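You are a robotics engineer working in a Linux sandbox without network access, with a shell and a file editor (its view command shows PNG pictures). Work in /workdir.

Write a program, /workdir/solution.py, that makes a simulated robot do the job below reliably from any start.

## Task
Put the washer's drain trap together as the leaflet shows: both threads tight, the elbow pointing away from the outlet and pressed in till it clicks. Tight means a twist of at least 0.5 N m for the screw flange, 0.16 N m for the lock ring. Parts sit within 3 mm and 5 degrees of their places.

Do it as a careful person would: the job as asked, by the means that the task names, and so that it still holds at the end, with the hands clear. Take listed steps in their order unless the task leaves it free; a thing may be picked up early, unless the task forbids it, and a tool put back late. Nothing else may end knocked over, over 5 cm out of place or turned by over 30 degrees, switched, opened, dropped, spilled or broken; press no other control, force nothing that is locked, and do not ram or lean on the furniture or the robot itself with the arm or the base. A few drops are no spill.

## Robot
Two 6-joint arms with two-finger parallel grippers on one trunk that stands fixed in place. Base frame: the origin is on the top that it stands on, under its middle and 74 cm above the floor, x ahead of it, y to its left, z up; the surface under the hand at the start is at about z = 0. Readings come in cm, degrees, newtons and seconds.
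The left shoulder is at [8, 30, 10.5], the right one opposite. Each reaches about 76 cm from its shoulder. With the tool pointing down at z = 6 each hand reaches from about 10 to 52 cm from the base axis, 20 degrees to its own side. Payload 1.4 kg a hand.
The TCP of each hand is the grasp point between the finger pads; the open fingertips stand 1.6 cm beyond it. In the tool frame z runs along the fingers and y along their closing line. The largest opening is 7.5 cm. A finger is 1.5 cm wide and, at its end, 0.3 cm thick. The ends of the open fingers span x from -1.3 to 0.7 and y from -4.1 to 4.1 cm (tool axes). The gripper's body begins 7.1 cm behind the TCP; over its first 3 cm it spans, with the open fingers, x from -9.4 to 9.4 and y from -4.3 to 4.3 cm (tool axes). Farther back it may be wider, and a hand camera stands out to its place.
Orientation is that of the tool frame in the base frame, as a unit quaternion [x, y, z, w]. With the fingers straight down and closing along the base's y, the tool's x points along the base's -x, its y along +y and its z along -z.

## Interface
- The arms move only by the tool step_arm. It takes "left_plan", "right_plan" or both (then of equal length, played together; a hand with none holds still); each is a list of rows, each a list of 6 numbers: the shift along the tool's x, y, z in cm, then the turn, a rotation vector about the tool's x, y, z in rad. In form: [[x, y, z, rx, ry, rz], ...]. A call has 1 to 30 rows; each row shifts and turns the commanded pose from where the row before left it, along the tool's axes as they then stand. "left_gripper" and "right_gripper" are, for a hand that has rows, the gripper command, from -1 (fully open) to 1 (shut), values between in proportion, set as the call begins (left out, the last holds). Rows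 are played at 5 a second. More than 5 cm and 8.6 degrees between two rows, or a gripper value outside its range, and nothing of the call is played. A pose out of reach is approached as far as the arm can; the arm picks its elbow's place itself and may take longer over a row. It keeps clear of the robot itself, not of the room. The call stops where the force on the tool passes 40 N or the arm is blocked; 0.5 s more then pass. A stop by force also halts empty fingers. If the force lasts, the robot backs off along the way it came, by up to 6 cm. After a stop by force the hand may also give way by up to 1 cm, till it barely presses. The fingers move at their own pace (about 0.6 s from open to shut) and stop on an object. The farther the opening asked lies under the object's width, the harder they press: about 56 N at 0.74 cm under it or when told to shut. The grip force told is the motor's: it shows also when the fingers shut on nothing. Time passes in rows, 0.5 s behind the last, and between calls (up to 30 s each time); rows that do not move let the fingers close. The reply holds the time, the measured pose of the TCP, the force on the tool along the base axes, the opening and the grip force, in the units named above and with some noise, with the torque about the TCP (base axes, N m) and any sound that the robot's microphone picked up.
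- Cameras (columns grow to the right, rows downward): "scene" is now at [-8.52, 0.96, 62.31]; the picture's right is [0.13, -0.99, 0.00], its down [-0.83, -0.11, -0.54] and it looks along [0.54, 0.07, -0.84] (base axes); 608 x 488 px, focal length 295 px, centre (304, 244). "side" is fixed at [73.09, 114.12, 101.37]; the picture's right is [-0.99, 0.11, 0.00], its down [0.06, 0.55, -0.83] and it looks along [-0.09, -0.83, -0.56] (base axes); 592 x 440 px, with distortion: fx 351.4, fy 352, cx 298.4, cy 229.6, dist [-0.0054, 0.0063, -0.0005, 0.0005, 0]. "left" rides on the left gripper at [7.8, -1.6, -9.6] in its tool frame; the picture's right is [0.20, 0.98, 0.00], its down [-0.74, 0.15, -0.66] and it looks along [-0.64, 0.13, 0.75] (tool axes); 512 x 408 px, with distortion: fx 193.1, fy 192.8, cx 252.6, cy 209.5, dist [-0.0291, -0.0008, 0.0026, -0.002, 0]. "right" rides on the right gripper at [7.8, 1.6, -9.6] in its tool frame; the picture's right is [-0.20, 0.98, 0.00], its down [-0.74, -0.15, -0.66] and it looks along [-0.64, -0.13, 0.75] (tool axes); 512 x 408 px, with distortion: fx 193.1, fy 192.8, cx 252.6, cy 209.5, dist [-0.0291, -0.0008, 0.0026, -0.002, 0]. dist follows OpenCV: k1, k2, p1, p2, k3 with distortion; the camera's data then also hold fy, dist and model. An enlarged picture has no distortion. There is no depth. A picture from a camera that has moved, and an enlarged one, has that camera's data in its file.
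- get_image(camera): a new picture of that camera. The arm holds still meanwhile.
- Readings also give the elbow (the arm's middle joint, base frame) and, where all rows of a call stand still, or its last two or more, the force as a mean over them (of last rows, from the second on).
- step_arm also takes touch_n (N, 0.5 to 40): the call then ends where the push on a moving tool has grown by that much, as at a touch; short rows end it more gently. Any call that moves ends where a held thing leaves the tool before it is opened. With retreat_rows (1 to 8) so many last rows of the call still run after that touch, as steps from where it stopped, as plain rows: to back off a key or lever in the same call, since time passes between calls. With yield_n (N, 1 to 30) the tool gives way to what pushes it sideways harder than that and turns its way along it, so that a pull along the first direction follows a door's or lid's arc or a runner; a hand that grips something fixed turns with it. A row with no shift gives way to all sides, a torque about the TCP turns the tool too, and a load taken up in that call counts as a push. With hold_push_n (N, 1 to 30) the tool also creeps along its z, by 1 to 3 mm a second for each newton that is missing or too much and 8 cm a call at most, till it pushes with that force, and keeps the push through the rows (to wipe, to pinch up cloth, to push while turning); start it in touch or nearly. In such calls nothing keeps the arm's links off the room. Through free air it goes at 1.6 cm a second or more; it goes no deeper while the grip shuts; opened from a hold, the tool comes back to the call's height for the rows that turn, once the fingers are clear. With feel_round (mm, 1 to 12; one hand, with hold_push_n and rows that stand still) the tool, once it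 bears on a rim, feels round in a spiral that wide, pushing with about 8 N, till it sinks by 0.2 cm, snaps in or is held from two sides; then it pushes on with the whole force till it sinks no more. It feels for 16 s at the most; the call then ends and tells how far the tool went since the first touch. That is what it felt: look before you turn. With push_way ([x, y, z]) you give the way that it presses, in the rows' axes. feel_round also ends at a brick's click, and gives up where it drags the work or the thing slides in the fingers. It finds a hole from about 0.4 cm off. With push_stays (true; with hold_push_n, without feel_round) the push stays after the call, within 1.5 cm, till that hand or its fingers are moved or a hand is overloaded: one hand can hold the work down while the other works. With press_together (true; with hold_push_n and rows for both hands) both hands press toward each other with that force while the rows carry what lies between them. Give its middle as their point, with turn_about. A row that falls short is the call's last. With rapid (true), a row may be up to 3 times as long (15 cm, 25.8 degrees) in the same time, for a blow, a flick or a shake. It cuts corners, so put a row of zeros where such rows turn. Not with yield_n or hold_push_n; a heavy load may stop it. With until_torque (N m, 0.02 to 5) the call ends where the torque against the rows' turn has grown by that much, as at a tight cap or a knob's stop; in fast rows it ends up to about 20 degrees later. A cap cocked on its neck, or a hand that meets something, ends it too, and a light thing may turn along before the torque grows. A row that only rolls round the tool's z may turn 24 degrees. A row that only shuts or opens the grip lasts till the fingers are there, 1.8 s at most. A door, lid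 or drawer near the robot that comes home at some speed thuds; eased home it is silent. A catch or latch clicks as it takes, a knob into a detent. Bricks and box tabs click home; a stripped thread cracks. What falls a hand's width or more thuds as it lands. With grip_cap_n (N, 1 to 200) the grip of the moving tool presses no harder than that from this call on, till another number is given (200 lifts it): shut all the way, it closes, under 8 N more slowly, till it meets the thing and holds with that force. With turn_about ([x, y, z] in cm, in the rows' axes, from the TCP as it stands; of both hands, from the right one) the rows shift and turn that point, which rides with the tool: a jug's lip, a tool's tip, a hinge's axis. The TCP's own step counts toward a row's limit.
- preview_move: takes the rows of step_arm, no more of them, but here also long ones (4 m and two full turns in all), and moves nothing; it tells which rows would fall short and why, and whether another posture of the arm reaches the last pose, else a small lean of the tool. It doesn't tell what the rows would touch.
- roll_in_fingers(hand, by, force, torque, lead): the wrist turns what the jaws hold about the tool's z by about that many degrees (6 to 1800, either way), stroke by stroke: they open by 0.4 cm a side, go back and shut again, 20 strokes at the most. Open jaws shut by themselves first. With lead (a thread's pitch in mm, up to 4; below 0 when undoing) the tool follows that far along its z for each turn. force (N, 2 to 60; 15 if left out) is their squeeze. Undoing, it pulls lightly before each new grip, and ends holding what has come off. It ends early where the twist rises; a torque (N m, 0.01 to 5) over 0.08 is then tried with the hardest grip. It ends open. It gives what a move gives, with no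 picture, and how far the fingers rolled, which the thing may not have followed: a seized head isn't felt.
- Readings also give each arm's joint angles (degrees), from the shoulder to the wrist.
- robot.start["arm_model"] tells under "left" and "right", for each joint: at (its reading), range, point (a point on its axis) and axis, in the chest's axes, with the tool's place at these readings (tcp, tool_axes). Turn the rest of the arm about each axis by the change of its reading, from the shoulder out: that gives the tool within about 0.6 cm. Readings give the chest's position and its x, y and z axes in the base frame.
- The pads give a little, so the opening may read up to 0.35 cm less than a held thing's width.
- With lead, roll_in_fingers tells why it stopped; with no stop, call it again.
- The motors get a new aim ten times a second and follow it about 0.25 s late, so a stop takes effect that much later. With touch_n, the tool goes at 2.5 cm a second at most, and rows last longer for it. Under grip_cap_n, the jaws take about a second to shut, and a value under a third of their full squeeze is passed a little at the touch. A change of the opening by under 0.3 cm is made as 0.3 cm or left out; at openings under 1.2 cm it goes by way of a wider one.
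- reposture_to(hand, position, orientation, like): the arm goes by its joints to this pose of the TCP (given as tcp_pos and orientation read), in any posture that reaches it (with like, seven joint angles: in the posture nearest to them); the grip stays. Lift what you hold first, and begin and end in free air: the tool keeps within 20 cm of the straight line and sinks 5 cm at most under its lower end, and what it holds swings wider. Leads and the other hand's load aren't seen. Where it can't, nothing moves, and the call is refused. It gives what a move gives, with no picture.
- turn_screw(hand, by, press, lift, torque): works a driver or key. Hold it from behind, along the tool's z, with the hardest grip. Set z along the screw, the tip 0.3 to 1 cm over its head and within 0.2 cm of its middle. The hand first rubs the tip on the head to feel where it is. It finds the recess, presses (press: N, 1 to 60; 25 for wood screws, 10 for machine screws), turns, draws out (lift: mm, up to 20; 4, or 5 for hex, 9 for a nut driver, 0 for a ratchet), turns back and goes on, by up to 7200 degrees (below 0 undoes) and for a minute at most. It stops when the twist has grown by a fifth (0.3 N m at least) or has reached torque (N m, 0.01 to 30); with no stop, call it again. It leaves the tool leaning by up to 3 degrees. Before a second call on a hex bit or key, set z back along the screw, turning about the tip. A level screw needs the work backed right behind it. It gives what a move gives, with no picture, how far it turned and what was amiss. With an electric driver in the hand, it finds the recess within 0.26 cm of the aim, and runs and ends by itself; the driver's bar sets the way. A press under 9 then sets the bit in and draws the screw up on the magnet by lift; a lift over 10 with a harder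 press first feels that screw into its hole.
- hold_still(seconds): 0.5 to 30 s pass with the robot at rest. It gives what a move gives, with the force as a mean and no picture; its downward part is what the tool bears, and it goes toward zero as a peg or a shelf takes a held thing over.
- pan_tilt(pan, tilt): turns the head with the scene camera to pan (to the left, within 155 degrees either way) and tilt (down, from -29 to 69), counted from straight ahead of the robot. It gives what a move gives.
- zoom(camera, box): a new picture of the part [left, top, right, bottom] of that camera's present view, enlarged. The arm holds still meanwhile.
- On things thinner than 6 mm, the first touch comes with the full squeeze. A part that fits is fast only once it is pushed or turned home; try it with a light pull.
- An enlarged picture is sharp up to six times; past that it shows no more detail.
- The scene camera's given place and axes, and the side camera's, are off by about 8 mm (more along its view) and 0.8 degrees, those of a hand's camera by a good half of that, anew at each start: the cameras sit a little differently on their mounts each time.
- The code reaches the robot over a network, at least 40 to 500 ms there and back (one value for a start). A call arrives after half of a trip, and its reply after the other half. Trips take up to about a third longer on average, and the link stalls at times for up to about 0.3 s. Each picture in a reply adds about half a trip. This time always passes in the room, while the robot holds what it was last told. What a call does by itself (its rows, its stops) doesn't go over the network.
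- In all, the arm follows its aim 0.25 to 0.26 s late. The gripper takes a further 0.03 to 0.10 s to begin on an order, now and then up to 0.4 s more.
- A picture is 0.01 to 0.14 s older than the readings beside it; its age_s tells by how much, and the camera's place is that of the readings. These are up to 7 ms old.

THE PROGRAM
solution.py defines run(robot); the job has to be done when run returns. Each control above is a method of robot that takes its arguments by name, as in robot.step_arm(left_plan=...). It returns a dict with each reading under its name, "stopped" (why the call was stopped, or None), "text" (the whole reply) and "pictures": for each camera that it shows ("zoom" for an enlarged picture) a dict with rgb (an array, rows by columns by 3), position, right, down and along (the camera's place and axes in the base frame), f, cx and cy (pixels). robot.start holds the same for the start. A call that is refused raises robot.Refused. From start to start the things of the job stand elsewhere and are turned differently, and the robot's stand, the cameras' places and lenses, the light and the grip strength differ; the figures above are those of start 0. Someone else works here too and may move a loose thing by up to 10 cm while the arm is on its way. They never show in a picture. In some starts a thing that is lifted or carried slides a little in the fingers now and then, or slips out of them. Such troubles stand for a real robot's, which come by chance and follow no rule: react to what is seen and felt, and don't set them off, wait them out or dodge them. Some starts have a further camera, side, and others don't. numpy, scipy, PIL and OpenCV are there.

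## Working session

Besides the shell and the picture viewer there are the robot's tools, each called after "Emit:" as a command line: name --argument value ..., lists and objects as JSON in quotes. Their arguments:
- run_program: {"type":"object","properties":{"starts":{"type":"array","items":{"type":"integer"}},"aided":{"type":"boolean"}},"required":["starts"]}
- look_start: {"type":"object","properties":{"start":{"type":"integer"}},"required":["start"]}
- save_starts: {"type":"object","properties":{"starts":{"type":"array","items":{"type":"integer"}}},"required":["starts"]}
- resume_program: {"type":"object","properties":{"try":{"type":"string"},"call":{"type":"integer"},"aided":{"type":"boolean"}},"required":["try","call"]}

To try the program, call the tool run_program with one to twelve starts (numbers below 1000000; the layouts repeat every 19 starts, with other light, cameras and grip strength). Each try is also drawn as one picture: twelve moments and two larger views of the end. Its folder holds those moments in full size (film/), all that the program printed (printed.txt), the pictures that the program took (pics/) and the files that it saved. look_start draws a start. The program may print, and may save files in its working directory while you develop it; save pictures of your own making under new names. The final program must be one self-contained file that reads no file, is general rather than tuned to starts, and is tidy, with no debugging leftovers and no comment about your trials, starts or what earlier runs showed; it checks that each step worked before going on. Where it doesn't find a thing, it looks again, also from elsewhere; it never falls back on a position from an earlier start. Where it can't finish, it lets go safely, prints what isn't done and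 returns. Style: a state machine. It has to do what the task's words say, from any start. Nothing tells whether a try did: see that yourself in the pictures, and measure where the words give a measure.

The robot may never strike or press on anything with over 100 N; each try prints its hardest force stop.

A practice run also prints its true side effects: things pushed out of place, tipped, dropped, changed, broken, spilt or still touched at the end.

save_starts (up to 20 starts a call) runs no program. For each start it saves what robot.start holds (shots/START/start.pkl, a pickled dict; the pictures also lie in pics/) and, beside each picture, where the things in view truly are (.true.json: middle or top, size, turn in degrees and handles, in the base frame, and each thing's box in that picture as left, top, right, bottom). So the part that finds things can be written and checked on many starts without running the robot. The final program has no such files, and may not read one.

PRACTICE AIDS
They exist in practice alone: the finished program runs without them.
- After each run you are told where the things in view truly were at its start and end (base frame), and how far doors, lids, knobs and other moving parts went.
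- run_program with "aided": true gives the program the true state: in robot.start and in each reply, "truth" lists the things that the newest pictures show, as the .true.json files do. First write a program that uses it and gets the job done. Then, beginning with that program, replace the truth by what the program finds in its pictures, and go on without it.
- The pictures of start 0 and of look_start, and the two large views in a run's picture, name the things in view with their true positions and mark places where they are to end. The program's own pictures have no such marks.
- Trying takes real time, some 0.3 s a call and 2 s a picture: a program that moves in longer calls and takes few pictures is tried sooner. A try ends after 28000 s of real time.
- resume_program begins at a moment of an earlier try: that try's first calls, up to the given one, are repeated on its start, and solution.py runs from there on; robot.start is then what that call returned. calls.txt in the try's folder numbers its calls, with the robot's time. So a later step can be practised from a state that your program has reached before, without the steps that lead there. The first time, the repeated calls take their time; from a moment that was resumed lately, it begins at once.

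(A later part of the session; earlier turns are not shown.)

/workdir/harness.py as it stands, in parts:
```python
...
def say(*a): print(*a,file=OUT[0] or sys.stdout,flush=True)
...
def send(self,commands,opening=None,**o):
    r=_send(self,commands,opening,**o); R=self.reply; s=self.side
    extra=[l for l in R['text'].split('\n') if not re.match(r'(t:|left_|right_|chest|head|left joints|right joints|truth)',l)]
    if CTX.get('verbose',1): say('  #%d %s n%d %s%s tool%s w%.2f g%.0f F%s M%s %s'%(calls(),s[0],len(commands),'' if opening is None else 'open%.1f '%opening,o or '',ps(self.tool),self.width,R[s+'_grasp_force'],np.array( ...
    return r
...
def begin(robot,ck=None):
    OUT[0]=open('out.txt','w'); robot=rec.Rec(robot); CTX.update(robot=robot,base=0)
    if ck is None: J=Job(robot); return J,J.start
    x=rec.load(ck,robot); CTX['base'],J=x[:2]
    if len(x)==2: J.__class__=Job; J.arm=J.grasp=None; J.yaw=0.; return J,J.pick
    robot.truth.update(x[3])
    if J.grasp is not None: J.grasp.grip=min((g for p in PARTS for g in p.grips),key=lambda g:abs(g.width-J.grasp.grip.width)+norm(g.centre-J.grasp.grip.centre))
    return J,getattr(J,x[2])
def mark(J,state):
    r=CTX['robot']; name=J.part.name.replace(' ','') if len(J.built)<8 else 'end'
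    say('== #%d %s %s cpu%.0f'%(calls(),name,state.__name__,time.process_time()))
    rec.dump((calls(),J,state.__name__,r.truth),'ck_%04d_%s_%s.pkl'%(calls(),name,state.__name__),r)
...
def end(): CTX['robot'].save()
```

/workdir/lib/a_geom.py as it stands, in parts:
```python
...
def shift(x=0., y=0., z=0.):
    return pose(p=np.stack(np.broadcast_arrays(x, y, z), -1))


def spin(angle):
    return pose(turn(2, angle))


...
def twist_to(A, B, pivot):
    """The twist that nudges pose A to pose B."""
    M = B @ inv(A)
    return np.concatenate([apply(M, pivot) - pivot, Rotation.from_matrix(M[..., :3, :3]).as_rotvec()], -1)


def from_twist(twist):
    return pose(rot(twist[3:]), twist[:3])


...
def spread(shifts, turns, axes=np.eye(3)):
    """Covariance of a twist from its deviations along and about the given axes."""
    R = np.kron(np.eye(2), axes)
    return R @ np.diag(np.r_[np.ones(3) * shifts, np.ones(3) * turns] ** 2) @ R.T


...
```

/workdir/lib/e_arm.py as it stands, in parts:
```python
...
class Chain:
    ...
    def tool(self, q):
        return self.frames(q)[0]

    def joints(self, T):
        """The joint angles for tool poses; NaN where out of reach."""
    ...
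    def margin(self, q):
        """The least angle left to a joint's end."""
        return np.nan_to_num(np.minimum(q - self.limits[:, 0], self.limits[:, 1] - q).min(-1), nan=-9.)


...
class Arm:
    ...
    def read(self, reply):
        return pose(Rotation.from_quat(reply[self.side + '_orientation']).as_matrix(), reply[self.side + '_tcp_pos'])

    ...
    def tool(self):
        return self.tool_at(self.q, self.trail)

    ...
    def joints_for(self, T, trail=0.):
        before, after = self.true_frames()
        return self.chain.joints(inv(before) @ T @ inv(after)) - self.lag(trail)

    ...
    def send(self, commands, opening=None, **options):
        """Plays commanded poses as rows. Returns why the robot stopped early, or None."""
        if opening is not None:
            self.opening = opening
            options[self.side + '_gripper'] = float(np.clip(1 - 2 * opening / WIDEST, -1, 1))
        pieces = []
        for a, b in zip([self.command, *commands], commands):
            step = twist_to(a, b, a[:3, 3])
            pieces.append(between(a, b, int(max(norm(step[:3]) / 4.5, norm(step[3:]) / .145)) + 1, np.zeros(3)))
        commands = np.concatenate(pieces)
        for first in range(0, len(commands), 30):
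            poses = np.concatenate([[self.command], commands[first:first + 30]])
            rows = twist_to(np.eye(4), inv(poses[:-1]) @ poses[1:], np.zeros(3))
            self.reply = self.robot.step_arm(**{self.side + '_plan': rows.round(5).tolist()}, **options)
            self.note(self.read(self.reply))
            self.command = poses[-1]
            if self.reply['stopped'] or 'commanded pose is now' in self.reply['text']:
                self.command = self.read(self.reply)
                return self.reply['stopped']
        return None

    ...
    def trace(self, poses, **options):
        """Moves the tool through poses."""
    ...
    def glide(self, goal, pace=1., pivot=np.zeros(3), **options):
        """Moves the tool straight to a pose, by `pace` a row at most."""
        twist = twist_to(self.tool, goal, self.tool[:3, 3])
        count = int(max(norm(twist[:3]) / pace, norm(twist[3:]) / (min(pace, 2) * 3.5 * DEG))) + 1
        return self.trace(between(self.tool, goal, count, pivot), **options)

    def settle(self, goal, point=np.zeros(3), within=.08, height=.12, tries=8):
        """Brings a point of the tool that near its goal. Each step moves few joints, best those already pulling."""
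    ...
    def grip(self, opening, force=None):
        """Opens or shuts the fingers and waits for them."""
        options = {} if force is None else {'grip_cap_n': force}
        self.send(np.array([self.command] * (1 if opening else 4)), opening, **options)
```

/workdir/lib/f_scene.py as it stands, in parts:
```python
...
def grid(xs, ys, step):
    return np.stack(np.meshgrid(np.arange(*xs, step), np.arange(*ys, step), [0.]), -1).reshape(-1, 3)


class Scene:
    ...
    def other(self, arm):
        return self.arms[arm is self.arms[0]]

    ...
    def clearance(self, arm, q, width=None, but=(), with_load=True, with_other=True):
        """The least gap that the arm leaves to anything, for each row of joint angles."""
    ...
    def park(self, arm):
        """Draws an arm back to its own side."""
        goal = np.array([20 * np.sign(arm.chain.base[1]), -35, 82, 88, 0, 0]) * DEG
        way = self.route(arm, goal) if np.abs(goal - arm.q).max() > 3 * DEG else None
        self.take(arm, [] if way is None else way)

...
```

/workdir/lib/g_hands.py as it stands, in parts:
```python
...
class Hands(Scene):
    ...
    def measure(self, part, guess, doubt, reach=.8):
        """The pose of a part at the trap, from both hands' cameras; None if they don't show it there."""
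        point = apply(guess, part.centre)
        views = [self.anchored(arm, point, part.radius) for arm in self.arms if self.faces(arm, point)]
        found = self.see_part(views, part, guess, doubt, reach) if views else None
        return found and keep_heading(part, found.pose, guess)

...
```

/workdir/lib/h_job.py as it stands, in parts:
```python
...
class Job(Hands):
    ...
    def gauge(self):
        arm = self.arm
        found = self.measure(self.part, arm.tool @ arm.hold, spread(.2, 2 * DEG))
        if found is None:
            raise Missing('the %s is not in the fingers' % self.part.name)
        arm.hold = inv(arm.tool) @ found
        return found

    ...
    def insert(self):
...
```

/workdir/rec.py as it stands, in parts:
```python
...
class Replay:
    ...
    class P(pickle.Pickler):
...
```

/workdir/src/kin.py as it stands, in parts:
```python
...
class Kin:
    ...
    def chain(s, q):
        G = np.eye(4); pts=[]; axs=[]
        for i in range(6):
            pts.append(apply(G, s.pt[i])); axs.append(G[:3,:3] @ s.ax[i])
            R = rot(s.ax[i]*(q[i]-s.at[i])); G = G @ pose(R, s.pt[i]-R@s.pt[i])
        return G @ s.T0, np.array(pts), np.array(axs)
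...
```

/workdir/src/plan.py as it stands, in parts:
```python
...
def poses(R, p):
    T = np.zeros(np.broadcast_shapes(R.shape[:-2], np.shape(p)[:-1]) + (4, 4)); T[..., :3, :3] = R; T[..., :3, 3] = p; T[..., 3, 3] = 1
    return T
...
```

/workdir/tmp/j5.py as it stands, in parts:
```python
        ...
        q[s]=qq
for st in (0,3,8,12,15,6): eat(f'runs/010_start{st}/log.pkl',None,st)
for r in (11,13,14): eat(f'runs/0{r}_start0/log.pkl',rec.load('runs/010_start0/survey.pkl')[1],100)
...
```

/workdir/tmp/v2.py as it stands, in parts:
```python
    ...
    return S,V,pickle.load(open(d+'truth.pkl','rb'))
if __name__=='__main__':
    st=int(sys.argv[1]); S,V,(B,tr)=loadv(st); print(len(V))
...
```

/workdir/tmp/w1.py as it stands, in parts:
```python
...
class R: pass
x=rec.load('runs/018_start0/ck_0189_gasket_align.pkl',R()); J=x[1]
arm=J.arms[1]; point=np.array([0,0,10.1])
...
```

```bash
cd /workdir; grep -v 'fit station' runs/020_start0/out.txt | cut -c1-200 | sed -n '1,18p;38,200p'
```

```text
nudge 0.4412351474474959 left (-6.80 0.26 11.10 t170.0@-90 y-90) [-1. -0.  0.]
  #223 l n4 open0.0 {'grip_cap_n': 10} tool(-4.61 -3.46 15.87 t169.5@-56 y-64) w0.06 g0 F[-5.3  4.  -3. ] M[-0.1  -0.01  0.03] 
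  #224 l n6  tool(-6.68 0.48 14.22 t170.5@-88 y-90) w0.06 g0 F[ 4.3 -3.4  2. ] M[0.06 0.   0.03] 
fix (0.13 0.00 0.07 t0.4@-157 y0)
  #226 l n6  tool(-6.75 0.33 11.41 t169.8@-93 y-95) w0.06 g0 F[ 3.9 -3.4  2.3] M[ 0.08 -0.01  0.04] 
  #227 l n1  tool(-6.68 0.22 11.33 t169.6@-92 y-94) w0.06 g0 F[ 2.9 -1.1  1.9] M[0.05 0.03 0.  ] 
  #228 l n1  tool(-6.88 0.41 10.98 t170.0@-95 y-99) w0.06 g0 F[ 3.  -1.5  1.7] M[0.09 0.   0.05] 
  #229 l n4  tool(-6.26 0.48 11.14 t170.0@-100 y-109) w0.06 g0 F[-6.   2.6 -3. ] M[ 0.   -0.07  0.06] 
  #230 l n2  tool(-6.67 0.38 11.14 t169.7@-94 y-97) w0.06 g0 F[ 4.9 -3.   1.6] M[ 0.02  0.09 -0.05] 
  #231 l n4  tool(-6.65 0.33 15.17 t169.2@-91 y-91) w0.06 g0 F[-2.3  4.1 -3.7] M[-0.11 -0.01 -0.06] 
== #231 gasket check cpu1
  #232 fit gasket v1 s0.77 e31 sh0.52 (0.09 -0.18 9.66 t0.4@-81 y40) c[ 0.09 -0.18  9.96] from(0.00 0.00 9.80 t0.0@0 y40) TRUE [-0.1  0.  10. ] t0 y-46.0
== #232 flange pick cpu1
  #233 l n16  tool(-12.55 29.30 29.21 t135.8@19 y22) w0.06 g0 F[ 0.4 -1.5  3. ] M[-0.01  0.09 -0.06] 
  #234 r n10  tool(-8.53 -23.62 13.75 t157.8@28 y26) w7.48 g0 F[-0.2  0.1  2.3] M[-0.05  0.05  0.05] 
  #235 fit flange v1 s0.49 e56 sh1.00 (-7.93 -22.84 0.89 t0.6@-178 y-0) c[ -7.95 -22.84   3.29] from(-7.96 -23.13 0.81 t0.9@130 y-0) TRUE [ -8.  -22.8   3.3] t0 y-90.0
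  #236 r n7 open7.1  tool(-8.39 -23.24 7.86 t157.7@29 y27) w7.08 g0 F[ 0.4 -0.7  2.8] M[-0.08  0.01  0.02] 
  #237 fit flange v1 s0.44 e36 sh1.00 (-7.79 -22.78 0.95 t0.9@-174 y-0) c[ -7.83 -22.78   3.35] from(-7.93 -22.84 0.89 t0.6@-178 y-0) TRUE [ -8.  -22.8   3.3] t0 y-90.0
  #256 r n1  tool(-0.11 -0.06 14.35 t159.1@50 y49) w5.46 g31 F[3.6 3.7 2.9] M[-0.03  0.06 -0.01] 
  #257 r n1  tool(-0.17 -0.13 14.09 t159.6@50 y50) w5.46 g31 F[-2.9 -3.9 -4.3] M[0.07 0.02 0.  ] 
  #258 r n1  tool(-0.16 -0.12 14.05 t159.6@50 y49) w5.46 g30 F[-2.7 -2.5 -4.3] M[ 0.07  0.05 -0.01] 
  #259 r n1  tool(-0.02 -0.14 14.13 t159.1@49 y47) w5.46 g30 F[7.5 7.6 2.5] M[-0.02  0.09  0.04] 
  #261 fit flange v2 s0.33 e21 sh0.95 (0.10 0.07 10.41 t2.5@61 y20) c[ 0.15  0.17 12.8 ] from(0.02 -0.02 10.26 t2.1@52 y20) TRUE [ 0.2  0.2 12.8] t2 y-74.0
  #262 r n1  tool(0.10 -0.02 14.25 t158.8@49 y47) w5.46 g31 F[ 1.6  0.4 -2.5] M[ 0.05 -0.03  0.  ] 
  #263 r n1  tool(0.07 -0.08 14.23 t158.9@48 y47) w5.46 g30 F[ 1.2  1.6 -1.8] M[0.03 0.   0.  ] 
  #264 r n1  tool(0.04 -0.10 14.24 t159.0@48 y47) w5.46 g31 F[ 3.   4.2 -0.1] M[ 0.02 -0.01  0.  ] 
  #265 r n1  tool(-0.03 -0.20 14.23 t159.1@48 y47) w5.46 g31 F[3.2 4.4 0.9] M[0.   0.01 0.02] 
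  #266 r n1  tool(-0.07 -0.13 14.40 t158.9@48 y46) w5.46 g31 F[4.6 3.1 0.8] M[-0.02  0.05  0.04] 
  #267 r n1  tool(-0.03 -0.07 14.40 t158.6@48 y47) w5.46 g30 F[ 0.5  0.1 -1.4] M[-0.01  0.02  0.03] 
  #268 r n1  tool(-0.00 -0.03 14.39 t158.5@48 y47) w5.46 g30 F[-0.3  0.5 -0.3] M[-0.05 -0.03  0.01] 
  #269 r n1  tool(0.00 -0.02 14.39 t158.5@48 y47) w5.46 g31 F[2.8 2.9 0.3] M[-0.03  0.03  0.  ] 
  #271 fit flange v2 s0.36 e30 sh0.95 (0.18 0.15 10.56 t1.6@65 y20) c[ 0.21  0.21 12.96] from(0.01 0.03 10.49 t2.4@65 y20) TRUE [ 0.2  0.3 12.9] t2 y-74.0
  #272 r n1  tool(-0.20 -0.29 13.71 t159.8@48 y46) w5.46 g31 F[ 1.9  2.5 -1. ] M[0.   0.02 0.04] 
  #273 r n1  tool(-0.21 -0.31 13.74 t159.6@48 y46) w5.46 g30 F[6.5 7.4 2.3] M[-0.08  0.04  0.02] 
  #274 r n1  tool(-0.12 -0.21 14.09 t158.8@48 y46) w5.46 g30 F[5.8 7.6 2.5] M[-0.1   0.01  0.04] 
  #275 r n1  tool(-0.25 -0.35 14.32 t158.6@48 y46) w5.46 g31 F[6.1 7.1 2.2] M[-0.06 -0.01  0.  ] 
  #276 r n1  tool(-0.28 -0.33 14.35 t158.5@49 y47) w5.46 g30 F[1.6 2.1 0. ] M[-0.08  0.   -0.01] 
  #277 r n1  tool(-0.24 -0.19 14.39 t158.3@49 y48) w5.46 g31 F[0.8 0.5 0.1] M[-0.07  0.04  0.01] 
  #279 fit flange v2 s0.36 e29 sh0.97 (-0.07 -0.06 10.60 t1.3@74 y20) c[-0.06 -0.01 13.  ] from(-0.06 0.00 10.57 t1.3@56 y20) TRUE [-0.1  0.1 12.9] t1 y-74.0
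== #279 flange insert cpu5
REPORT cup 0.16 t0/0; gasket 0.27 t0/0; flange --; pipe 0.13 t0/0; basket 0.24 t1/0; lock ring 0.48 t1/0; bush 0.07 t1/0; elbow 0.21 t96/97 cpu5
```

```bash
cd /workdir; cat > solution.py <<'E'
import sys; sys.path.insert(0,'/workdir')
from harness import *
def peek(J):
    r=CTX['robot']; J.gauge()
def run(robot):
    J,s=begin(robot,'/workdir/runs/020_start0/ck_0279_flange_insert.pkl')
    try:
        arm=J.arm
        way=(arm.tool[:3,:3].T@-Z).round(3).tolist()
        arm.send(np.array([arm.command]*5),hold_push_n=10,feel_round=4,push_way=way)
        say(arm.reply['text'])
        J.gauge()
        yaws=np.arange(-120,121,10)*DEG
        T=arm.tool@arm.hold
        q=arm.joints_for(shift(z=T[2,3])@spin(J.yaw+yaws)@inv(arm.hold)); say((arm.chain.margin(q)/DEG).round(0))
        say(J.clearance(arm,np.nan_to_num(q),6.5,[FLANGE],False).round(1))
    except Exception: say(traceback.format_exc())
    end()
E
```

```text
(no output)
```

Emit:
resume_program --try "020_start0" --call 279 --aided true

```text
start 0: the program ran to its end; ended at 356 s after 3 calls; force stops 0; side effects: dt lid is still touched; picture: runs/021_start0/film.png
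truly, at the start (base frame, cm): water seal cup middle [44.9, -10.6, 3.7], turned 0.0 degrees; flange gasket middle [40.0, 28.0, 2.4], turned -90.0 degrees; odour pipe middle [40.5, -20.3, 5.6], turned -37.0 degrees; lint basket middle [25.0, 19.5, 3.6], turned -90.0 degrees; rubber bush middle [13.9, 19.7, 1.1], turned -38.0 degrees; screw flange middle [28.5, -15.8, 3.3], turned -90.0 degrees; lock ring middle [21.9, 32.3, 2.6], turned -96.0 degrees; hose elbow middle [16.3, 5.0, 1.7], turned 36.0 degrees; yellow t-shirt middle [35.0, -48.1, 0.2], its own corners (two of the hem, then the upper outer ends) [[51.7, -25.0, 0.2], [18.4, -25.0, 0.2], [9.8, -59.6, 0.3], [60.2, -59.6, 0.3]], the middle of its top edge [35.0, -68.4, 0.2], 100% lying open; trap pot middle [36.5, 7.6, 5.5], turned -90.0 degrees; trap board middle [34.5, 7.0, 1.5], turned -90.0 degrees; trap leaflet middle [62.7, 10.8, 13.3], turned -94.0 degrees
truly, at the end (base frame, cm): water seal cup middle [36.5, 7.1, 6.3], turned 10.0 degrees; flange gasket middle [36.5, 7.1, 10.0], turned -46.0 degrees; odour pipe middle [40.5, -20.3, 5.6], turned -37.0 degrees; lint basket middle [25.0, 19.5, 3.6], turned -90.0 degrees; rubber bush middle [13.9, 19.7, 1.1], turned -38.0 degrees; screw flange middle [36.5, 7.1, 11.9], turned -71.0 degrees; lock ring middle [21.9, 32.3, 2.6], turned -96.0 degrees; hose elbow middle [16.3, 5.0, 1.7], turned 36.0 degrees; trap pot middle [36.5, 7.7, 5.5], turned -90.0 degrees; trap board middle [34.5, 7.0, 1.5], turned -90.0 degrees; trap leaflet middle [62.7, 10.8, 13.3], turned -94.0 degrees
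```

```bash
cd /workdir; grep -v 'fit station' runs/021_start0/out.txt | cut -c1-600
```

```text
  #280 r n5 {'hold_push_n': 10, 'feel_round': 4, 'push_way': [0.369, 0.007, 0.929]} tool(-0.29 -0.24 13.19 t152.3@49 y49) w5.49 g33 F[ 1.5  0.7 12.2] M[-0.14  0.11 -0.07] the right tool went since the first touch: [0.02, 0.05, -0.07]
t: 355.5
left_tcp_pos: [26.83, 14.46, 20.44]
left_orientation: [0.527, 0.743, -0.058, 0.408]
left_wrist_force: [0.1, -0.2, 1.5]
left_mean force: [0.75, 0.07, 1.67]
left_torque: [0.05, 0.04, 0.05]
left_gripper_width: 0.06
left_grasp_force: 0.1
left_joint angles: [39.7, -36.4, 0.0, 122.9, 45.0, 87.2, -29.8]
left_elbow: [-4.5, 38.72, 31.7]
right_tcp_pos: [36.04, 6.75, 13.11]
right_orientation: [-0.402, 0.886, 0.105, 0.209]
right_wrist_force: [1.5, 0.7, 12.2]
right_mean force: [-0.36, -1.06, 8.91]
right_torque: [-0.14, 0.11, -0.07]
right_gripper_width: 5.49
right_grasp_force: 32.7
right_joint angles: [50.5, 30.6, 0.0, 65.6, 56.7, 89.7, 1.8]
right_elbow: [15.8, -18.1, 33.2]
right joints allow a turn about the tool's z of: [120.0, -120.0]
the right tool went since the first touch: [0.02, 0.05, -0.07]
chest position: [0.01, 0.0, 10.51]
chest axes: [[1.0, 0.0, 0.0001], [0.0, 1.0, 0.0], [-0.0001, 0.0, 1.0]]
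head pan, tilt: [7.3, 57.2]
  #282 fit flange v2 s0.38 e33 sh0.97 (0.06 -0.01 9.61 t0.3@180 y20) c[ 0.05 -0.01 12.01] from(0.14 0.20 9.45 t4.8@-136 y20) TRUE [ 0.   0.1 11.9] t0 y-71.0
[-516. -516. -516. -516. -516.   -7.    6.   14.   20.   25.   29.   31.   32.   31.   29.   26.   21.   15.    7.   -3. -516. -516. -516. -516. -516.]
[ 3.9  3.9  3.9  3.9  3.9 -1.5 -0.3  1.1  1.6  1.7  1.7  1.7  1.7  1.7  1.7  1.7  1.6  1.5  1.7  1.7  4.   4.   4.1  4.2  4.4]
```

```bash
cd /workdir; cat > solution.py <<'E'
import sys; sys.path.insert(0,'/workdir')
from harness import *
def run(robot):
    J,s=begin(robot,'/workdir/runs/020_start0/ck_0279_flange_insert.pkl')
    try:
        arm=J.arm; part=J.part
        way=(arm.tool[:3,:3].T@-Z).round(3).tolist()
        arm.send(np.array([arm.command]*5),hold_push_n=6,feel_round=4,push_way=way)
        T=J.gauge(); z=T[2,3]
        arm.glide(shift(z=.05)@arm.tool)
        arm.grip(WIDEST); arm.load=None; J.poses[part]=shift(z=z)
        J.park(J.other(arm))
        ideal=lambda a: shift(z=z)@spin(J.yaw+a*DEG)@J.grasp.tool
        now=0
        for k in range(9):
            arm.trace(np.array([ideal(a) for a in np.linspace(now,48,14)[1:]]))
            T=J.measure(part,shift(z=z),spread(.15,1.5*DEG)); z=T[2,3]
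            mark(J,J.insert)
            arm.settle(ideal(48),J.grasp.grip.centre,.15,.25,3)
            arm.grip(0,40)
            start=arm.tool
            st=arm.trace(np.array([shift(z=-.003*a)@spin(-a*DEG)@start for a in np.linspace(0,92,24)[1:]]),until_torque=.6,touching=True)
            say('turned',twist_to(start,arm.tool,np.zeros(3))[3:]/DEG,st)
            if st:
                arm.send(np.array([arm.command]*3))
                for a in range(6):
                    arm.send(np.array([spin(-2*DEG)@arm.command]*3)); say('turned',twist_to(start,arm.tool,np.zeros(3))[3:]/DEG)
                J.measure(part,shift(z=z),spread(.15,1.5*DEG))
                break
            arm.grip(WIDEST); now=-44
    except Exception: say(traceback.format_exc())
    end()
E
```

```text
(no output)
```

Emit:
resume_program --try "020_start0" --call 279 --aided true

```text
start 0: the program ran to its end; ended at 494 s after 78 calls; force stops 0; side effects: dt lid is still touched; picture: runs/022_start0/film.png
truly, at the start (base frame, cm): water seal cup middle [44.9, -10.6, 3.7], turned 0.0 degrees; flange gasket middle [40.0, 28.0, 2.4], turned -90.0 degrees; odour pipe middle [40.5, -20.3, 5.6], turned -37.0 degrees; lint basket middle [25.0, 19.5, 3.6], turned -90.0 degrees; rubber bush middle [13.9, 19.7, 1.1], turned -38.0 degrees; screw flange middle [28.5, -15.8, 3.3], turned -90.0 degrees; lock ring middle [21.9, 32.3, 2.6], turned -96.0 degrees; hose elbow middle [16.3, 5.0, 1.7], turned 36.0 degrees; yellow t-shirt middle [35.0, -48.1, 0.2], its own corners (two of the hem, then the upper outer ends) [[51.7, -25.0, 0.2], [18.4, -25.0, 0.2], [9.8, -59.6, 0.3], [60.2, -59.6, 0.3]], the middle of its top edge [35.0, -68.4, 0.2], 100% lying open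; trap pot middle [36.5, 7.6, 5.5], turned -90.0 degrees; trap board middle [34.5, 7.0, 1.5], turned -90.0 degrees; trap leaflet middle [62.7, 10.8, 13.3], turned -94.0 degrees
truly, at the end (base frame, cm): water seal cup middle [36.6, 7.1, 6.3], turned 10.0 degrees; flange gasket middle [36.6, 7.1, 10.0], turned -46.0 degrees; odour pipe middle [40.6, -20.3, 5.6], turned -37.0 degrees; lint basket middle [25.1, 19.5, 3.6], turned -90.0 degrees; rubber bush middle [13.9, 19.7, 1.1], turned -38.0 degrees; screw flange middle [36.6, 7.1, 11.8], turned 122.0 degrees; lock ring middle [22.0, 32.3, 2.6], turned -96.0 degrees; hose elbow middle [16.3, 5.0, 1.7], turned 36.0 degrees; trap pot middle [36.6, 7.7, 5.5], turned -90.0 degrees; trap board middle [34.6, 7.0, 1.5], turned -90.0 degrees; trap leaflet middle [62.7, 10.8, 13.3], turned -94.0 degrees
```

```bash
cd /workdir; grep -v 'fit station' runs/022_start0/out.txt | cut -c1-330
```

```text
  #280 r n5 {'hold_push_n': 6, 'feel_round': 4, 'push_way': [0.369, 0.007, 0.929]} tool(-0.23 -0.10 13.18 t156.4@49 y48) w5.49 g32 F[-1.7 -5.   3.9] M[0.05 0.13 0.02] the right tool went since the first touch: [0.02, 0.03, -0.13]
  #282 fit flange v2 s0.36 e29 sh0.97 (0.04 0.01 9.56 t0.4@-3 y20) c[ 0.05  0.01 11.96] from(0.04 0.13 9.41 t0.9@-172 y20) TRUE [ 0.   0.1 11.9] t0 y-71.0
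  #283 r n1  tool(-0.19 -0.06 13.25 t154.6@49 y47) w5.49 g33 F[-0.8 -2.6 12.6] M[-0.12  0.12  0.03] 
  #284 r n1 open7.5  tool(0.18 0.24 12.85 t154.1@48 y46) w7.48 g0 F[-0.1 -3.7  9. ] M[0.04 0.23 0.09] 
  #285 l n12  tool(-11.78 29.52 28.77 t136.2@20 y22) w0.06 g0 F[ 0.2 -1.3 -2.9] M[ 0.02 -0.04 -0.06] 
  #286 r n13  tool(0.70 2.72 12.95 t151.9@92 y87) w7.50 g0 F[-5.7 -3.2  2.7] M[ 0.03  0.1  -0.14] 
  #287 fit flange v1 s0.42 e26 sh0.99 (0.00 0.01 9.52 t0.3@-71 y0) c[ 0.01  0.   11.92] from(0.00 0.00 9.56 t0.0@0 y0) TRUE [ 0.   0.1 11.9] t0 y-67.0
== #287 flange insert cpu2
  #288 r n1  tool(0.66 1.98 12.80 t153.1@94 y90) w7.48 g0 F[3.3 8.2 4.8] M[-0.02  0.16 -0.16] 
  #289 r n1  tool(0.37 0.15 12.64 t155.8@98 y99) w7.50 g0 F[2.3 5.4 3.2] M[ 0.13 -0.04 -0.05] 
  #290 r n1  tool(0.12 -1.59 12.64 t160.3@100 y102) w7.50 g0 F[1.8 3.7 3.7] M[ 0.13 -0.12  0.05] 
  #291 r n4 open0.0 {'grip_cap_n': 40} tool(0.30 -1.99 12.66 t161.0@99 y99) w5.29 g34 F[-0.5  1.9  0.7] M[ 0.08 -0.2   0.02] 
  #292 r n23 {'until_torque': 0.6} tool(-1.92 -0.70 12.72 t159.9@6 y3) w5.29 g33 F[-2.5 -2.8  5.7] M[-0.45  0.36  0.26] 
turned [  0.04  -1.86 -88.61] None
  #293 r n1 open7.5  tool(-2.00 -1.14 12.86 t160.0@1 y-4) w7.48 g0 F[-1.9 -3.8  5.3] M[0.29 0.01 0.04] 
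  #294 r n13  tool(0.27 -0.65 12.73 t159.3@97 y97) w7.48 g0 F[-4.9 -3.3  1.9] M[ 0.04  0.08 -0.13] 
  #295 fit flange v1 s0.37 e19 sh0.95 (0.03 -0.05 9.28 t1.3@-33 y-0) c[ 0.07 -0.08 11.68] from(0.00 0.00 9.52 t0.0@0 y0) TRUE [ 0.   0.  11.9] t0 y-116.0
== #295 flange insert cpu2
  #296 r n1  tool(0.26 -0.72 12.68 t159.2@100 y100) w7.48 g0 F[-0.5  0.3  2.2] M[ 0.04 -0.08 -0.04] 
  #297 r n1  tool(0.27 -0.76 12.67 t159.3@100 y100) w7.48 g1 F[-0.2  2.1  3.5] M[ 0.03 -0.05 -0.14] 
  #298 r n1  tool(0.10 -0.98 12.68 t159.7@101 y103) w7.50 g1 F[0.1 0.3 1. ] M[ 0.06 -0.07 -0.03] 
  #299 r n4 open0.0 {'grip_cap_n': 40} tool(0.12 -1.06 12.69 t159.7@102 y103) w5.52 g33 F[5.  4.4 5.2] M[-0.15  0.23  0.07] 
  #300 r n23 {'until_torque': 0.6} tool(-1.03 -0.57 12.71 t159.0@9 y7) w5.52 g33 F[-3.2 -4.3  3.8] M[-0.08  0.17  0.18] 
turned [ -0.09  -1.61 -89.3 ] None
  #301 r n1 open7.5  tool(-1.07 -0.09 12.73 t158.2@9 y8) w7.48 g0 F[-3.7 -0.5  4.3] M[-0.12 -0.02  0.08] 
  #302 r n13  tool(-0.81 -2.57 12.88 t162.5@104 y112) w7.50 g0 F[-7.8 -5.8  2.9] M[ 0.03 -0.25 -0.13] 
  #303 fit flange v1 s0.34 e14 sh0.88 (-0.02 -0.05 9.23 t1.5@-74 y0) c[-0.   -0.11 11.63] from(0.00 0.00 9.28 t0.0@0 y0) TRUE [ 0.   0.  11.8] t0 y-146.0
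== #303 flange insert cpu3
  #304 r n1  tool(-0.62 -2.37 12.87 t162.3@105 y112) w7.48 g0 F[-8.  -7.2  3.9] M[-0.1  -0.23 -0.11] 
  #305 r n1  tool(-0.42 -2.00 12.83 t161.7@104 y110) w7.48 g0 F[-4.5 -6.6  3.8] M[-0.11 -0.2  -0.12] 
  #306 r n1  tool(-0.25 -1.53 12.77 t161.0@103 y107) w7.48 g0 F[-5.1 -8.2  2.9] M[-0.12 -0.22 -0.11] 
  #307 r n4 open0.0 {'grip_cap_n': 40} tool(0.14 -1.00 12.74 t160.3@100 y100) w5.52 g38 F[-3.8 -5.5  3.5] M[-0.02 -0.07 -0.07] 
  #308 r n23 {'until_torque': 0.6} tool(-0.89 -0.31 12.73 t159.3@9 y8) w5.52 g38 F[-3.1 -5.8  4.9] M[-0.37  0.28  0.14] 
turned [  0.33  -1.28 -88.29] None
  #309 r n1 open7.5  tool(-0.84 0.23 12.78 t158.6@10 y11) w7.50 g0 F[-3.7 -4.   5.2] M[-0.25 -0.04  0.09] 
  #310 r n13  tool(-0.51 -1.29 12.88 t159.4@102 y107) w7.48 g0 F[-5.8 -4.5  5.5] M[ 0.   -0.28 -0.08] 
  #311 fit flange v1 s0.33 e13 sh0.93 (-0.04 -0.05 9.19 t1.4@-64 y0) c[-0.01 -0.1  11.59] from(0.00 0.00 9.23 t0.0@0 y0) TRUE [ 0.   0.  11.8] t0 y-131.0
== #311 flange insert cpu3
  #312 r n1  tool(-0.45 -1.27 12.85 t159.5@103 y107) w7.48 g0 F[-7.2 -6.3  4.4] M[-0.03 -0.21 -0.11] 
  #313 r n1  tool(-0.37 -0.98 12.86 t159.0@103 y107) w7.48 g0 F[-3.2 -2.6  6.2] M[-0.09 -0.14 -0.1 ] 
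  #314 r n1  tool(-0.38 -0.96 12.83 t159.0@103 y108) w7.48 g0 F[-8.7 -7.3  1.8] M[ 0.01 -0.22 -0.1 ] 
  #315 r n4 open0.0 {'grip_cap_n': 40} tool(0.10 -0.75 12.74 t158.7@101 y103) w5.52 g33 F[-1.9 -1.4  4.8] M[ 0.02 -0.45 -0.11] 
  #316 r n23 {'until_torque': 0.6} tool(-0.63 -0.36 12.76 t157.6@11 y10) w5.52 g34 F[-2.7 -3.9  5.9] M[-0.45  0.14  0.14] 
turned [  0.37  -1.61 -88.  ] None
  #317 r n1 open7.5  tool(-0.65 0.48 12.82 t156.9@13 y16) w7.50 g0 F[-6.3 -6.2  5.2] M[-0.22 -0.03  0.09] 
  #318 r n13  tool(-0.72 -1.16 12.86 t159.5@102 y108) w7.48 g0 F[-8.5 -6.   4.6] M[-0.03 -0.31 -0.09] 
  #319 fit flange v1 s0.33 e13 sh0.91 (0.05 -0.02 9.23 t1.1@-51 y0) c[ 0.08 -0.05 11.63] from(0.00 0.00 9.19 t0.0@0 y0) TRUE [ 0.1  0.  11.8] t0 y-135.0
== #319 flange insert cpu3
  #320 r n1  tool(-0.68 -1.23 12.87 t159.3@104 y110) w7.48 g0 F[-6.7 -4.5  6.4] M[-0.06 -0.26 -0.08] 
  #321 r n1  tool(-0.61 -1.08 12.85 t159.2@105 y110) w7.45 g0 F[-9.6 -7.2  3.6] M[ 0.04 -0.29 -0.07] 
  #322 r n1  tool(-0.61 -1.06 12.85 t159.2@105 y111) w7.48 g0 F[-1.5  1.4  8.8] M[-0.09 -0.23 -0.04] 
  #323 r n4 open0.0 {'grip_cap_n': 40} tool(0.12 -0.73 12.76 t158.5@101 y104) w5.43 g34 F[-2.4 -0.8  7.1] M[ 0.03 -0.2  -0.05] 
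  #324 r n23 {'until_torque': 0.6} tool(-0.64 -0.33 12.74 t157.1@11 y10) w5.43 g34 F[-4.  -5.5  5.4] M[-0.45  0.17  0.19] 
turned [  0.59  -1.75 -87.98] None
  #325 r n1 open7.5  tool(-0.66 0.52 12.89 t156.3@13 y17) w7.50 g0 F[-3.1 -1.8  6.3] M[-0.21 -0.04  0.05] 
  #326 r n13  tool(-0.73 -0.98 12.85 t158.6@101 y106) w7.48 g0 F[-7.8 -7.2  3.1] M[ 0.01 -0.3  -0.17] 
  #327 fit flange v1 s0.33 e13 sh0.92 (0.06 -0.02 9.24 t1.1@-54 y-0) c[ 0.09 -0.06 11.64] from(0.00 0.00 9.23 t0.0@0 y0) TRUE [ 0.1  0.1 11.8] t0 y-137.0
== #327 flange insert cpu4
  #328 r n1  tool(-0.67 -0.98 12.87 t158.6@103 y108) w7.48 g0 F[-2.5  0.5  8.6] M[-0.07 -0.24 -0.09] 
  #329 r n1  tool(-0.67 -0.97 12.86 t158.5@104 y109) w7.45 g0 F[-8.2 -5.7  4.4] M[ 0.04 -0.35 -0.05] 
  #330 r n1  tool(-0.67 -0.98 12.87 t158.1@105 y111) w7.45 g0 F[-3.2 -0.5  9. ] M[-0.04 -0.26 -0.09] 
  #331 r n4 open0.0 {'grip_cap_n': 40} tool(0.13 -0.84 12.78 t157.4@101 y104) w5.46 g38 F[-5.9 -3.6  3.7] M[ 0.14 -0.36 -0.1 ] 
  #332 r n23 {'until_torque': 0.6} tool(-0.78 -0.28 12.74 t156.3@11 y12) w5.46 g38 F[-3.3 -5.7  3.8] M[-0.29  0.06  0.11] 
turned [  0.5   -1.5  -88.04] None
  #333 r n1 open7.5  tool(-0.79 0.51 12.85 t155.5@13 y17) w7.45 g0 F[-4.6 -5.8  4.2] M[-0.24 -0.07  0.09] 
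  #334 r n13  tool(-0.70 -1.00 12.83 t159.1@101 y106) w7.42 g0 F[-8.  -6.1  4.3] M[ 0.01 -0.35 -0.13] 
  #335 fit flange v1 s0.34 e15 sh0.92 (0.06 -0.03 9.24 t1.0@-55 y-0) c[ 0.08 -0.06 11.64] from(0.00 0.00 9.24 t0.0@0 y0) TRUE [ 0.1  0.1 11.8] t0 y-139.0
== #335 flange insert cpu4
  #336 r n1  tool(-0.65 -1.01 12.78 t159.1@102 y106) w7.42 g0 F[-8.1 -5.5  2.6] M[-0.05 -0.24 -0.07] 
  #337 r n1  tool(-0.62 -1.00 12.80 t158.7@103 y108) w7.42 g0 F[-7.1 -4.9  2.5] M[-0.01 -0.27 -0.09] 
  #338 r n1  tool(-0.42 -1.02 12.80 t158.1@103 y108) w7.42 g0 F[-7.6 -5.2  0.9] M[-0.07  0.02 -0.02] 
  #339 r n4 open0.0 {'grip_cap_n': 40} tool(0.17 -0.72 12.72 t157.5@101 y103) w5.49 g34 F[-8.1 -6.1  0.3] M[ 0.15 -0.28 -0.07] 
  #340 r n23 {'until_torque': 0.6} tool(-0.57 -0.31 12.74 t156.1@11 y10) w5.49 g34 F[-3.4 -5.3  5.2] M[-0.43  0.08  0.15] 
turned [  0.58  -1.98 -87.83] None
  #341 r n1 open7.5  tool(-0.66 0.59 12.86 t155.2@13 y17) w7.50 g0 F[-3.3 -2.9  7.2] M[-0.24 -0.08  0.02] 
  #342 r n13  tool(-0.71 -0.84 12.83 t158.9@100 y103) w7.48 g0 F[-7.6 -5.8  4.3] M[ 0.01 -0.34 -0.1 ] 
  #343 fit flange v1 s0.34 e15 sh0.93 (-0.01 -0.06 9.20 t1.3@-74 y-0) c[ 0.   -0.11 11.6 ] from(0.00 0.00 9.24 t0.0@0 y0) TRUE [ 0.1  0.1 11.8] t0 y-141.0
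== #343 flange insert cpu4
  #344 r n1  tool(-0.58 -0.87 12.79 t158.4@102 y105) w7.45 g0 F[-7.6 -5.5  3.1] M[-0.01 -0.3  -0.13] 
  #345 r n1  tool(-0.60 -0.90 12.77 t158.1@103 y107) w7.45 g0 F[-7.4 -4.5  4.8] M[-0.04 -0.25 -0.11] 
  #346 r n1  tool(-0.26 -0.62 12.73 t157.7@102 y105) w7.48 g0 F[-4.1 -2.8  1.2] M[ 0.02 -0.03 -0.04] 
  #347 r n4 open0.0 {'grip_cap_n': 40} tool(0.20 -0.41 12.71 t157.2@100 y100) w5.52 g33 F[-1.   0.   6.2] M[-0.2   0.14 -0.01] 
  #348 r n23 {'until_torque': 0.6} tool(-0.16 -0.34 12.73 t156.0@12 y10) w5.52 g33 F[-3.4 -4.1  6.2] M[-0.49  0.18  0.16] 
turned [  0.6   -1.36 -86.78] None
  #349 r n1 open7.5  tool(-0.26 0.47 12.83 t155.2@14 y16) w7.50 g0 F[-5.7 -5.1  5.1] M[-0.24 -0.06 -0.01] 
  #350 r n13  tool(-0.52 -0.88 12.86 t158.7@102 y107) w7.48 g0 F[-7.7 -6.1  3.7] M[ 0.02 -0.29 -0.1 ] 
  #351 fit flange v1 s0.34 e15 sh0.93 (0.05 -0.00 9.20 t1.2@-53 y-0) c[ 0.08 -0.04 11.6 ] from(0.00 0.00 9.20 t0.0@0 y0) TRUE [ 0.   0.1 11.8] t0 y-151.0
== #351 flange insert cpu5
  #352 r n1  tool(-0.47 -0.93 12.81 t158.8@104 y109) w7.48 g0 F[-9.1 -8.1  1.6] M[ 0.07 -0.16 -0.1 ] 
  #353 r n1  tool(-0.47 -0.92 12.78 t158.8@104 y109) w7.48 g0 F[-5.2 -2.9  3.4] M[-0.04 -0.13 -0.07] 
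  #354 r n1  tool(-0.44 -0.97 12.81 t158.2@105 y111) w7.48 g0 F[0.6 1.6 9.7] M[-0.07 -0.12 -0.09] 
  #355 r n4 open0.0 {'grip_cap_n': 40} tool(0.23 -0.59 12.72 t157.3@102 y103) w5.49 g34 F[0.4 2.7 6.3] M[-0.05 -0.16 -0.03] 
  #356 r n23 {'until_torque': 0.6} tool(-0.37 -0.40 12.76 t156.0@13 y11) w5.49 g34 F[-4.1 -5.1  5.3] M[-0.6   0.14  0.15] 
turned [  0.51  -1.95 -86.29] None
  #357 r n1 open7.5  tool(-0.40 0.50 12.84 t155.3@14 y18) w7.50 g0 F[-3.9 -2.3  5.9] M[-0.21 -0.04  0.03] 
```

```bash
cd /workdir; cat > tmp/f1.py <<'E'
import sys; sys.path[:0]=['/workdir']
from harness import *
class R: pass
def load(run,ck):
    J=rec.load(ck,R())[1]; log=pickle.load(open(run+'/log.pkl','rb')); D=[]
    cmd={a.side:a.command.copy() for a in J.arms}
    for n,k,r in log[1:]:
        if n!='step_arm': continue
        for a in J.arms:
            s=a.side
            if s+'_plan' not in k: continue
            for row in k[s+'_plan']: cmd[s]=cmd[s]@from_twist(np.array(row))
            T=a.read(r); q=a.chain.joints(T); qc=a.chain.joints(cmd[s])
            rates=twist_to(T,a.chain.tool(q+1e-4*np.eye(6)),T[:3,3])/1e-4; rates[:,:3]/=100
            w=np.r_[r[s+'_wrist_force'],r[s+'_torque']]
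            D.append(np.r_[(qc-q)/DEG,rates@w,q/DEG,len(k[s+'_plan']),s=='left'])
    return np.array(D)
if __name__=='__main__':
    D=load('runs/018_start0','runs/018_start0/ck_0077_cup_pick.pkl')
    import matplotlib; matplotlib.use('Agg'); import matplotlib.pyplot as P
    f,ax=P.subplots(2,3,figsize=(15,9))
    for j in range(6):
        a=ax.flat[j]; a.scatter(D[:,j],D[:,6+j],c=D[:,-1],s=10); c=np.polyfit(D[:,j],D[:,6+j],1); a.set_title('j%d k=%.2f b=%.2f res %.2f'%(j+1,*c,np.std(np.polyval(c,D[:,j])-D[:,6+j]))); a.grid()
    P.savefig('tmp/m.png',dpi=80)
E
python tmp/f1.py 2>&1 | tail -3
```

```text
    import matplotlib; matplotlib.use('Agg'); import matplotlib.pyplot as P
    ^^^^^^^^^^^^^^^^^
ModuleNotFoundError: No module named 'matplotlib'
```

```bash
cd /workdir; cat > plot.py <<'E'
import cv2,numpy as np
def panels(items,out,cols=3,w=480,h=360):
    "items: (title,[(x,y,'.'|'-'),...])"
    ims=[]
    for title,series in items:
        im=np.full((h,w,3),255,np.uint8); X=np.concatenate([s[0] for s in series]); Y=np.concatenate([s[1] for s in series])
        x0,x1,y0,y1=np.nanmin(X),np.nanmax(X)+1e-9,np.nanmin(Y),np.nanmax(Y)+1e-9
        P=lambda x,y:(int(45+(x-x0)/(x1-x0)*(w-55)),int(h-25-(y-y0)/(y1-y0)*(h-50)))
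        for lo,hi,ax in((x0,x1,0),(y0,y1,1)):
            st=10**np.floor(np.log10((hi-lo)/3)); st*=1 if (hi-lo)/st<8 else 2 if (hi-lo)/st<16 else 5
            for v in np.arange(np.ceil(lo/st)*st,hi,st):
                a,b=(P(v,y0),P(v,y1)) if ax==0 else (P(x0,v),P(x1,v)); cv2.line(im,a,b,(220,220,220))
                cv2.putText(im,'%.3g'%round(v,6),(a[0]-10,h-8) if ax==0 else (2,a[1]+4),0,.4,(0,0,0))
        for k,(x,y,m) in enumerate(series):
            c=[(200,0,0),(0,0,220),(0,150,0),(150,0,150),(0,150,200)][k%5]; pts=[P(a,b) for a,b in zip(x,y) if np.isfinite(a+b)]
            for p in pts: cv2.circle(im,p,2,c,-1)
            if m=='-': cv2.polylines(im,[np.array(pts)],False,c)
        cv2.putText(im,title,(50,15),0,.5,(0,0,0)); ims.append(im)
    while len(ims)%cols: ims.append(ims[0]*0+255)
    cv2.imwrite(out,np.vstack([np.hstack(ims[i:i+cols]) for i in range(0,len(ims),cols)]))
E
python - <<'E'
import sys; sys.path[:0]=['/workdir','/workdir/tmp']
from f1 import *
from plot import panels
D=load('runs/018_start0','runs/018_start0/ck_0077_cup_pick.pkl'); it=[]
for j in range(6):
    c=np.polyfit(D[:,j],D[:,6+j],1); L=D[:,-1]>0
    it.append(('j%d k=%.2f b=%.2f res %.2f'%(j+1,*c,np.std(np.polyval(c,D[:,j])-D[:,6+j])),[(D[L,j],D[L,6+j],'.'),(D[~L,j],D[~L,6+j],'.')]))
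panels(it,'tmp/m.png')
E
```

```text
(no output)
```

View /workdir/tmp/m.png

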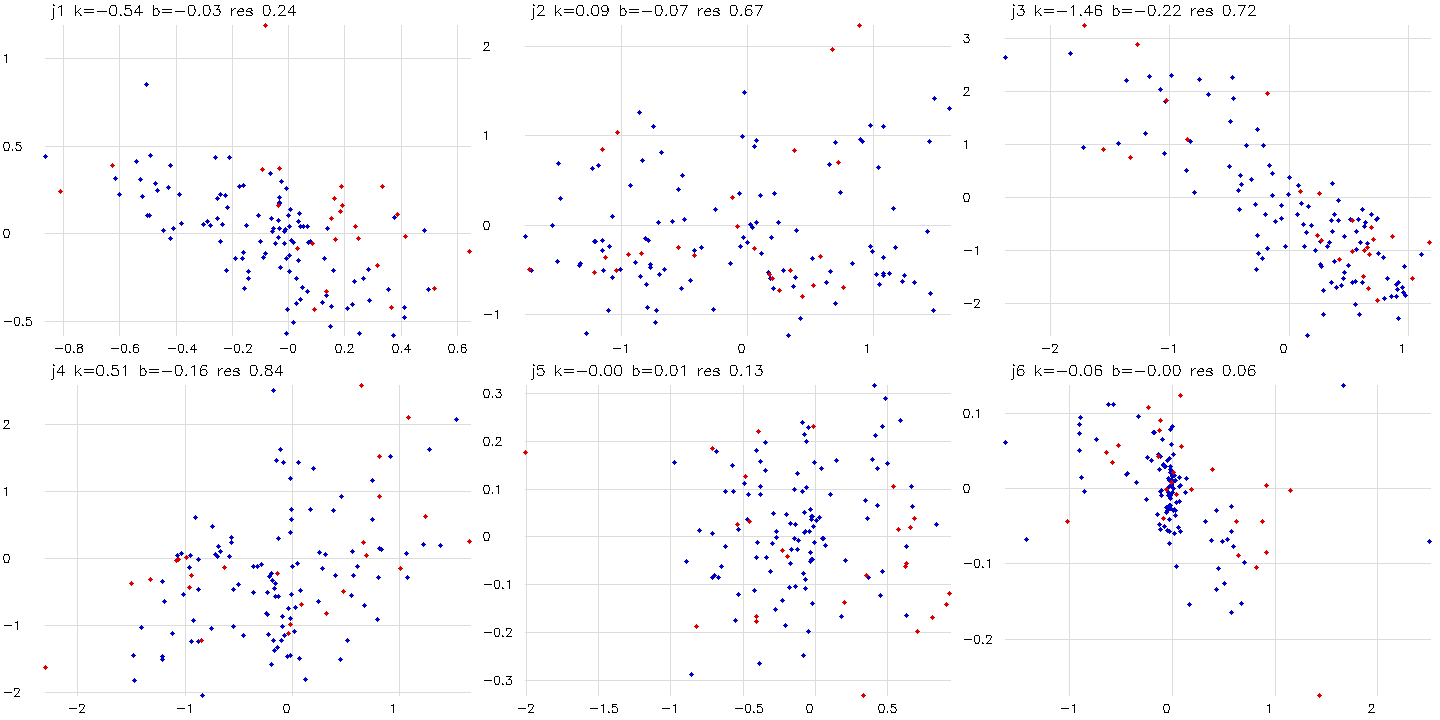

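```bash
cd /workdir; cat > tmp/f2.py <<'E'
import sys; sys.path[:0]=['/workdir']
from harness import *
from plot import panels
class R: pass
J=rec.load('runs/018_start0/ck_0077_cup_pick.pkl',R())[1]; log=pickle.load(open('runs/018_start0/log.pkl','rb')); D=[]
cmd={a.side:a.command.copy() for a in J.arms}
for n,k,r in log[1:]:
    if n!='step_arm': continue
    for a in J.arms:
        s=a.side
        if s+'_plan' not in k: continue
        for row in k[s+'_plan']: cmd[s]=cmd[s]@from_twist(np.array(row))
        T=a.read(r); q=a.chain.joints(T); qc=a.chain.joints(cmd[s])
        rates=twist_to(T,a.chain.tool(q+1e-4*np.eye(6)),T[:3,3])/1e-4; rates[:,:3]/=100
        D.append(((qc-q)/DEG,rates,np.r_[r[s+'_wrist_force'],r[s+'_torque']]))
P,Jt,W=map(np.array,zip(*D))
def test(name,M,Y):
    A=np.concatenate([M*P[:,None,:],M],2).reshape(-1,12); c=np.linalg.lstsq(A,Y.ravel(),rcond=None)[0]
    print(name,c,'res',np.std(A@c-Y.ravel()).round(3),'of',Y.std().round(3)); return A@c,Y.ravel()
it=[]
it.append(('pinv v',[(*test('pinv v',np.linalg.pinv(Jt[:,:,:3]),W[:,:3]),'.')]))
it.append(('full',[(*test('full',np.linalg.pinv(Jt)[:,:3],W[:,:3]),'.')]))
for L in(.03,.1,.3,1):
    S=np.r_[1,1,1,1/L,1/L,1/L]
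    for lam in (0.003,.01,.03,.1):
        A=Jt/S[None,None,:]*1; M=np.linalg.solve(A.transpose(0,2,1)@A+lam**2*np.eye(6),A.transpose(0,2,1))
        test('L%s lam%s'%(L,lam),M[:,:3],W[:,:3])
test('M pinv',np.linalg.pinv(Jt[:,:,3:]),W[:,3:]); test('M full',np.linalg.pinv(Jt)[:,3:],W[:,3:])
E
python tmp/f2.py
```

```text
pinv v [-0.8  -0.45 -2.58 -0.17 -0.23 -0.24  0.1   0.28 -0.68  0.3  -0.   -1.1 ] res 1.507 of 2.556
full [-0.41 -0.52 -0.38 -0.2   0.15 -0.07 -0.54 -0.58 -0.74 -0.67  0.09  0.55] res 1.253 of 2.556
L0.03 lam0.003 [-0.42 -0.54 -0.44 -0.18  0.19 -0.09  1.45 -1.32 -1.44 -1.41 -0.96 -1.22] res 1.231 of 2.556
L0.03 lam0.01 [-0.38 -0.65 -0.78 -0.1   0.06 -0.12  1.69 -0.01 -0.15 -0.07 -0.71 -1.85] res 1.217 of 2.556
L0.03 lam0.03 [-0.68 -0.6  -1.71 -0.09 -0.69 -0.27  1.49  0.17 -0.24  0.11 -0.13 -2.76] res 1.4 of 2.556
L0.03 lam0.1 [-0.85 -0.53 -2.65 -0.17 -0.32 -0.53  0.29  0.24 -0.57  0.2  -0.09 -1.87] res 1.503 of 2.556
L0.1 lam0.003 [-0.42 -0.52 -0.39 -0.2   0.15 -0.07 -0.29 -0.68 -0.83 -0.77 -0.04  0.33] res 1.251 of 2.556
L0.1 lam0.01 [-0.42 -0.54 -0.45 -0.18  0.19 -0.09  1.41 -1.29 -1.41 -1.39 -0.94 -1.18] res 1.229 of 2.556
L0.1 lam0.03 [-0.4  -0.65 -0.77 -0.11  0.1  -0.12  1.82 -0.13 -0.25 -0.2  -0.84 -1.91] res 1.214 of 2.556
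L0.1 lam0.1 [-0.76 -0.67 -1.98 -0.1  -0.76 -0.3   1.78  0.14 -0.25  0.05 -0.2  -3.32] res 1.416 of 2.556
L0.3 lam0.003 [-0.41 -0.52 -0.38 -0.2   0.15 -0.07 -0.51 -0.59 -0.75 -0.69  0.07  0.52] res 1.253 of 2.556
L0.3 lam0.01 [-0.42 -0.52 -0.4  -0.2   0.15 -0.07 -0.25 -0.69 -0.85 -0.79 -0.06  0.3 ] res 1.247 of 2.556
L0.3 lam0.03 [-0.45 -0.57 -0.51 -0.16  0.18 -0.08  1.15 -1.13 -1.25 -1.21 -0.79 -0.95] res 1.214 of 2.556
L0.3 lam0.1 [-0.55 -0.79 -1.21 -0.1  -0.11 -0.1   2.74  0.12 -0.08  0.05 -0.89 -3.02] res 1.276 of 2.556
L1 lam0.003 [-0.41 -0.52 -0.38 -0.2   0.15 -0.07 -0.53 -0.58 -0.74 -0.68  0.09  0.55] res 1.253 of 2.556
L1 lam0.01 [-0.42 -0.52 -0.39 -0.2   0.15 -0.07 -0.52 -0.59 -0.75 -0.68  0.08  0.53] res 1.249 of 2.556
L1 lam0.03 [-0.45 -0.55 -0.46 -0.18  0.15 -0.06 -0.39 -0.64 -0.79 -0.73 -0.    0.42] res 1.223 of 2.556
L1 lam0.1 [-0.62 -0.76 -1.   -0.12  0.14 -0.07  0.69 -0.69 -0.84 -0.77 -0.46 -0.6 ] res 1.242 of 2.556
M pinv [ 1.29e-02  1.93e-02 -5.68e-03 -1.87e-01 -7.20e-02 -8.34e-02 -3.81e-04 -3.03e+09  1.28e+10 -9.78e+09 -3.05e-03 -3.52e-03] res 0.029 of 0.045
M full [ 0.04  0.01  0.   -0.04 -0.05 -0.04 -0.01  0.03  0.02 -0.    0.01 -0.  ] res 0.03 of 0.045
```

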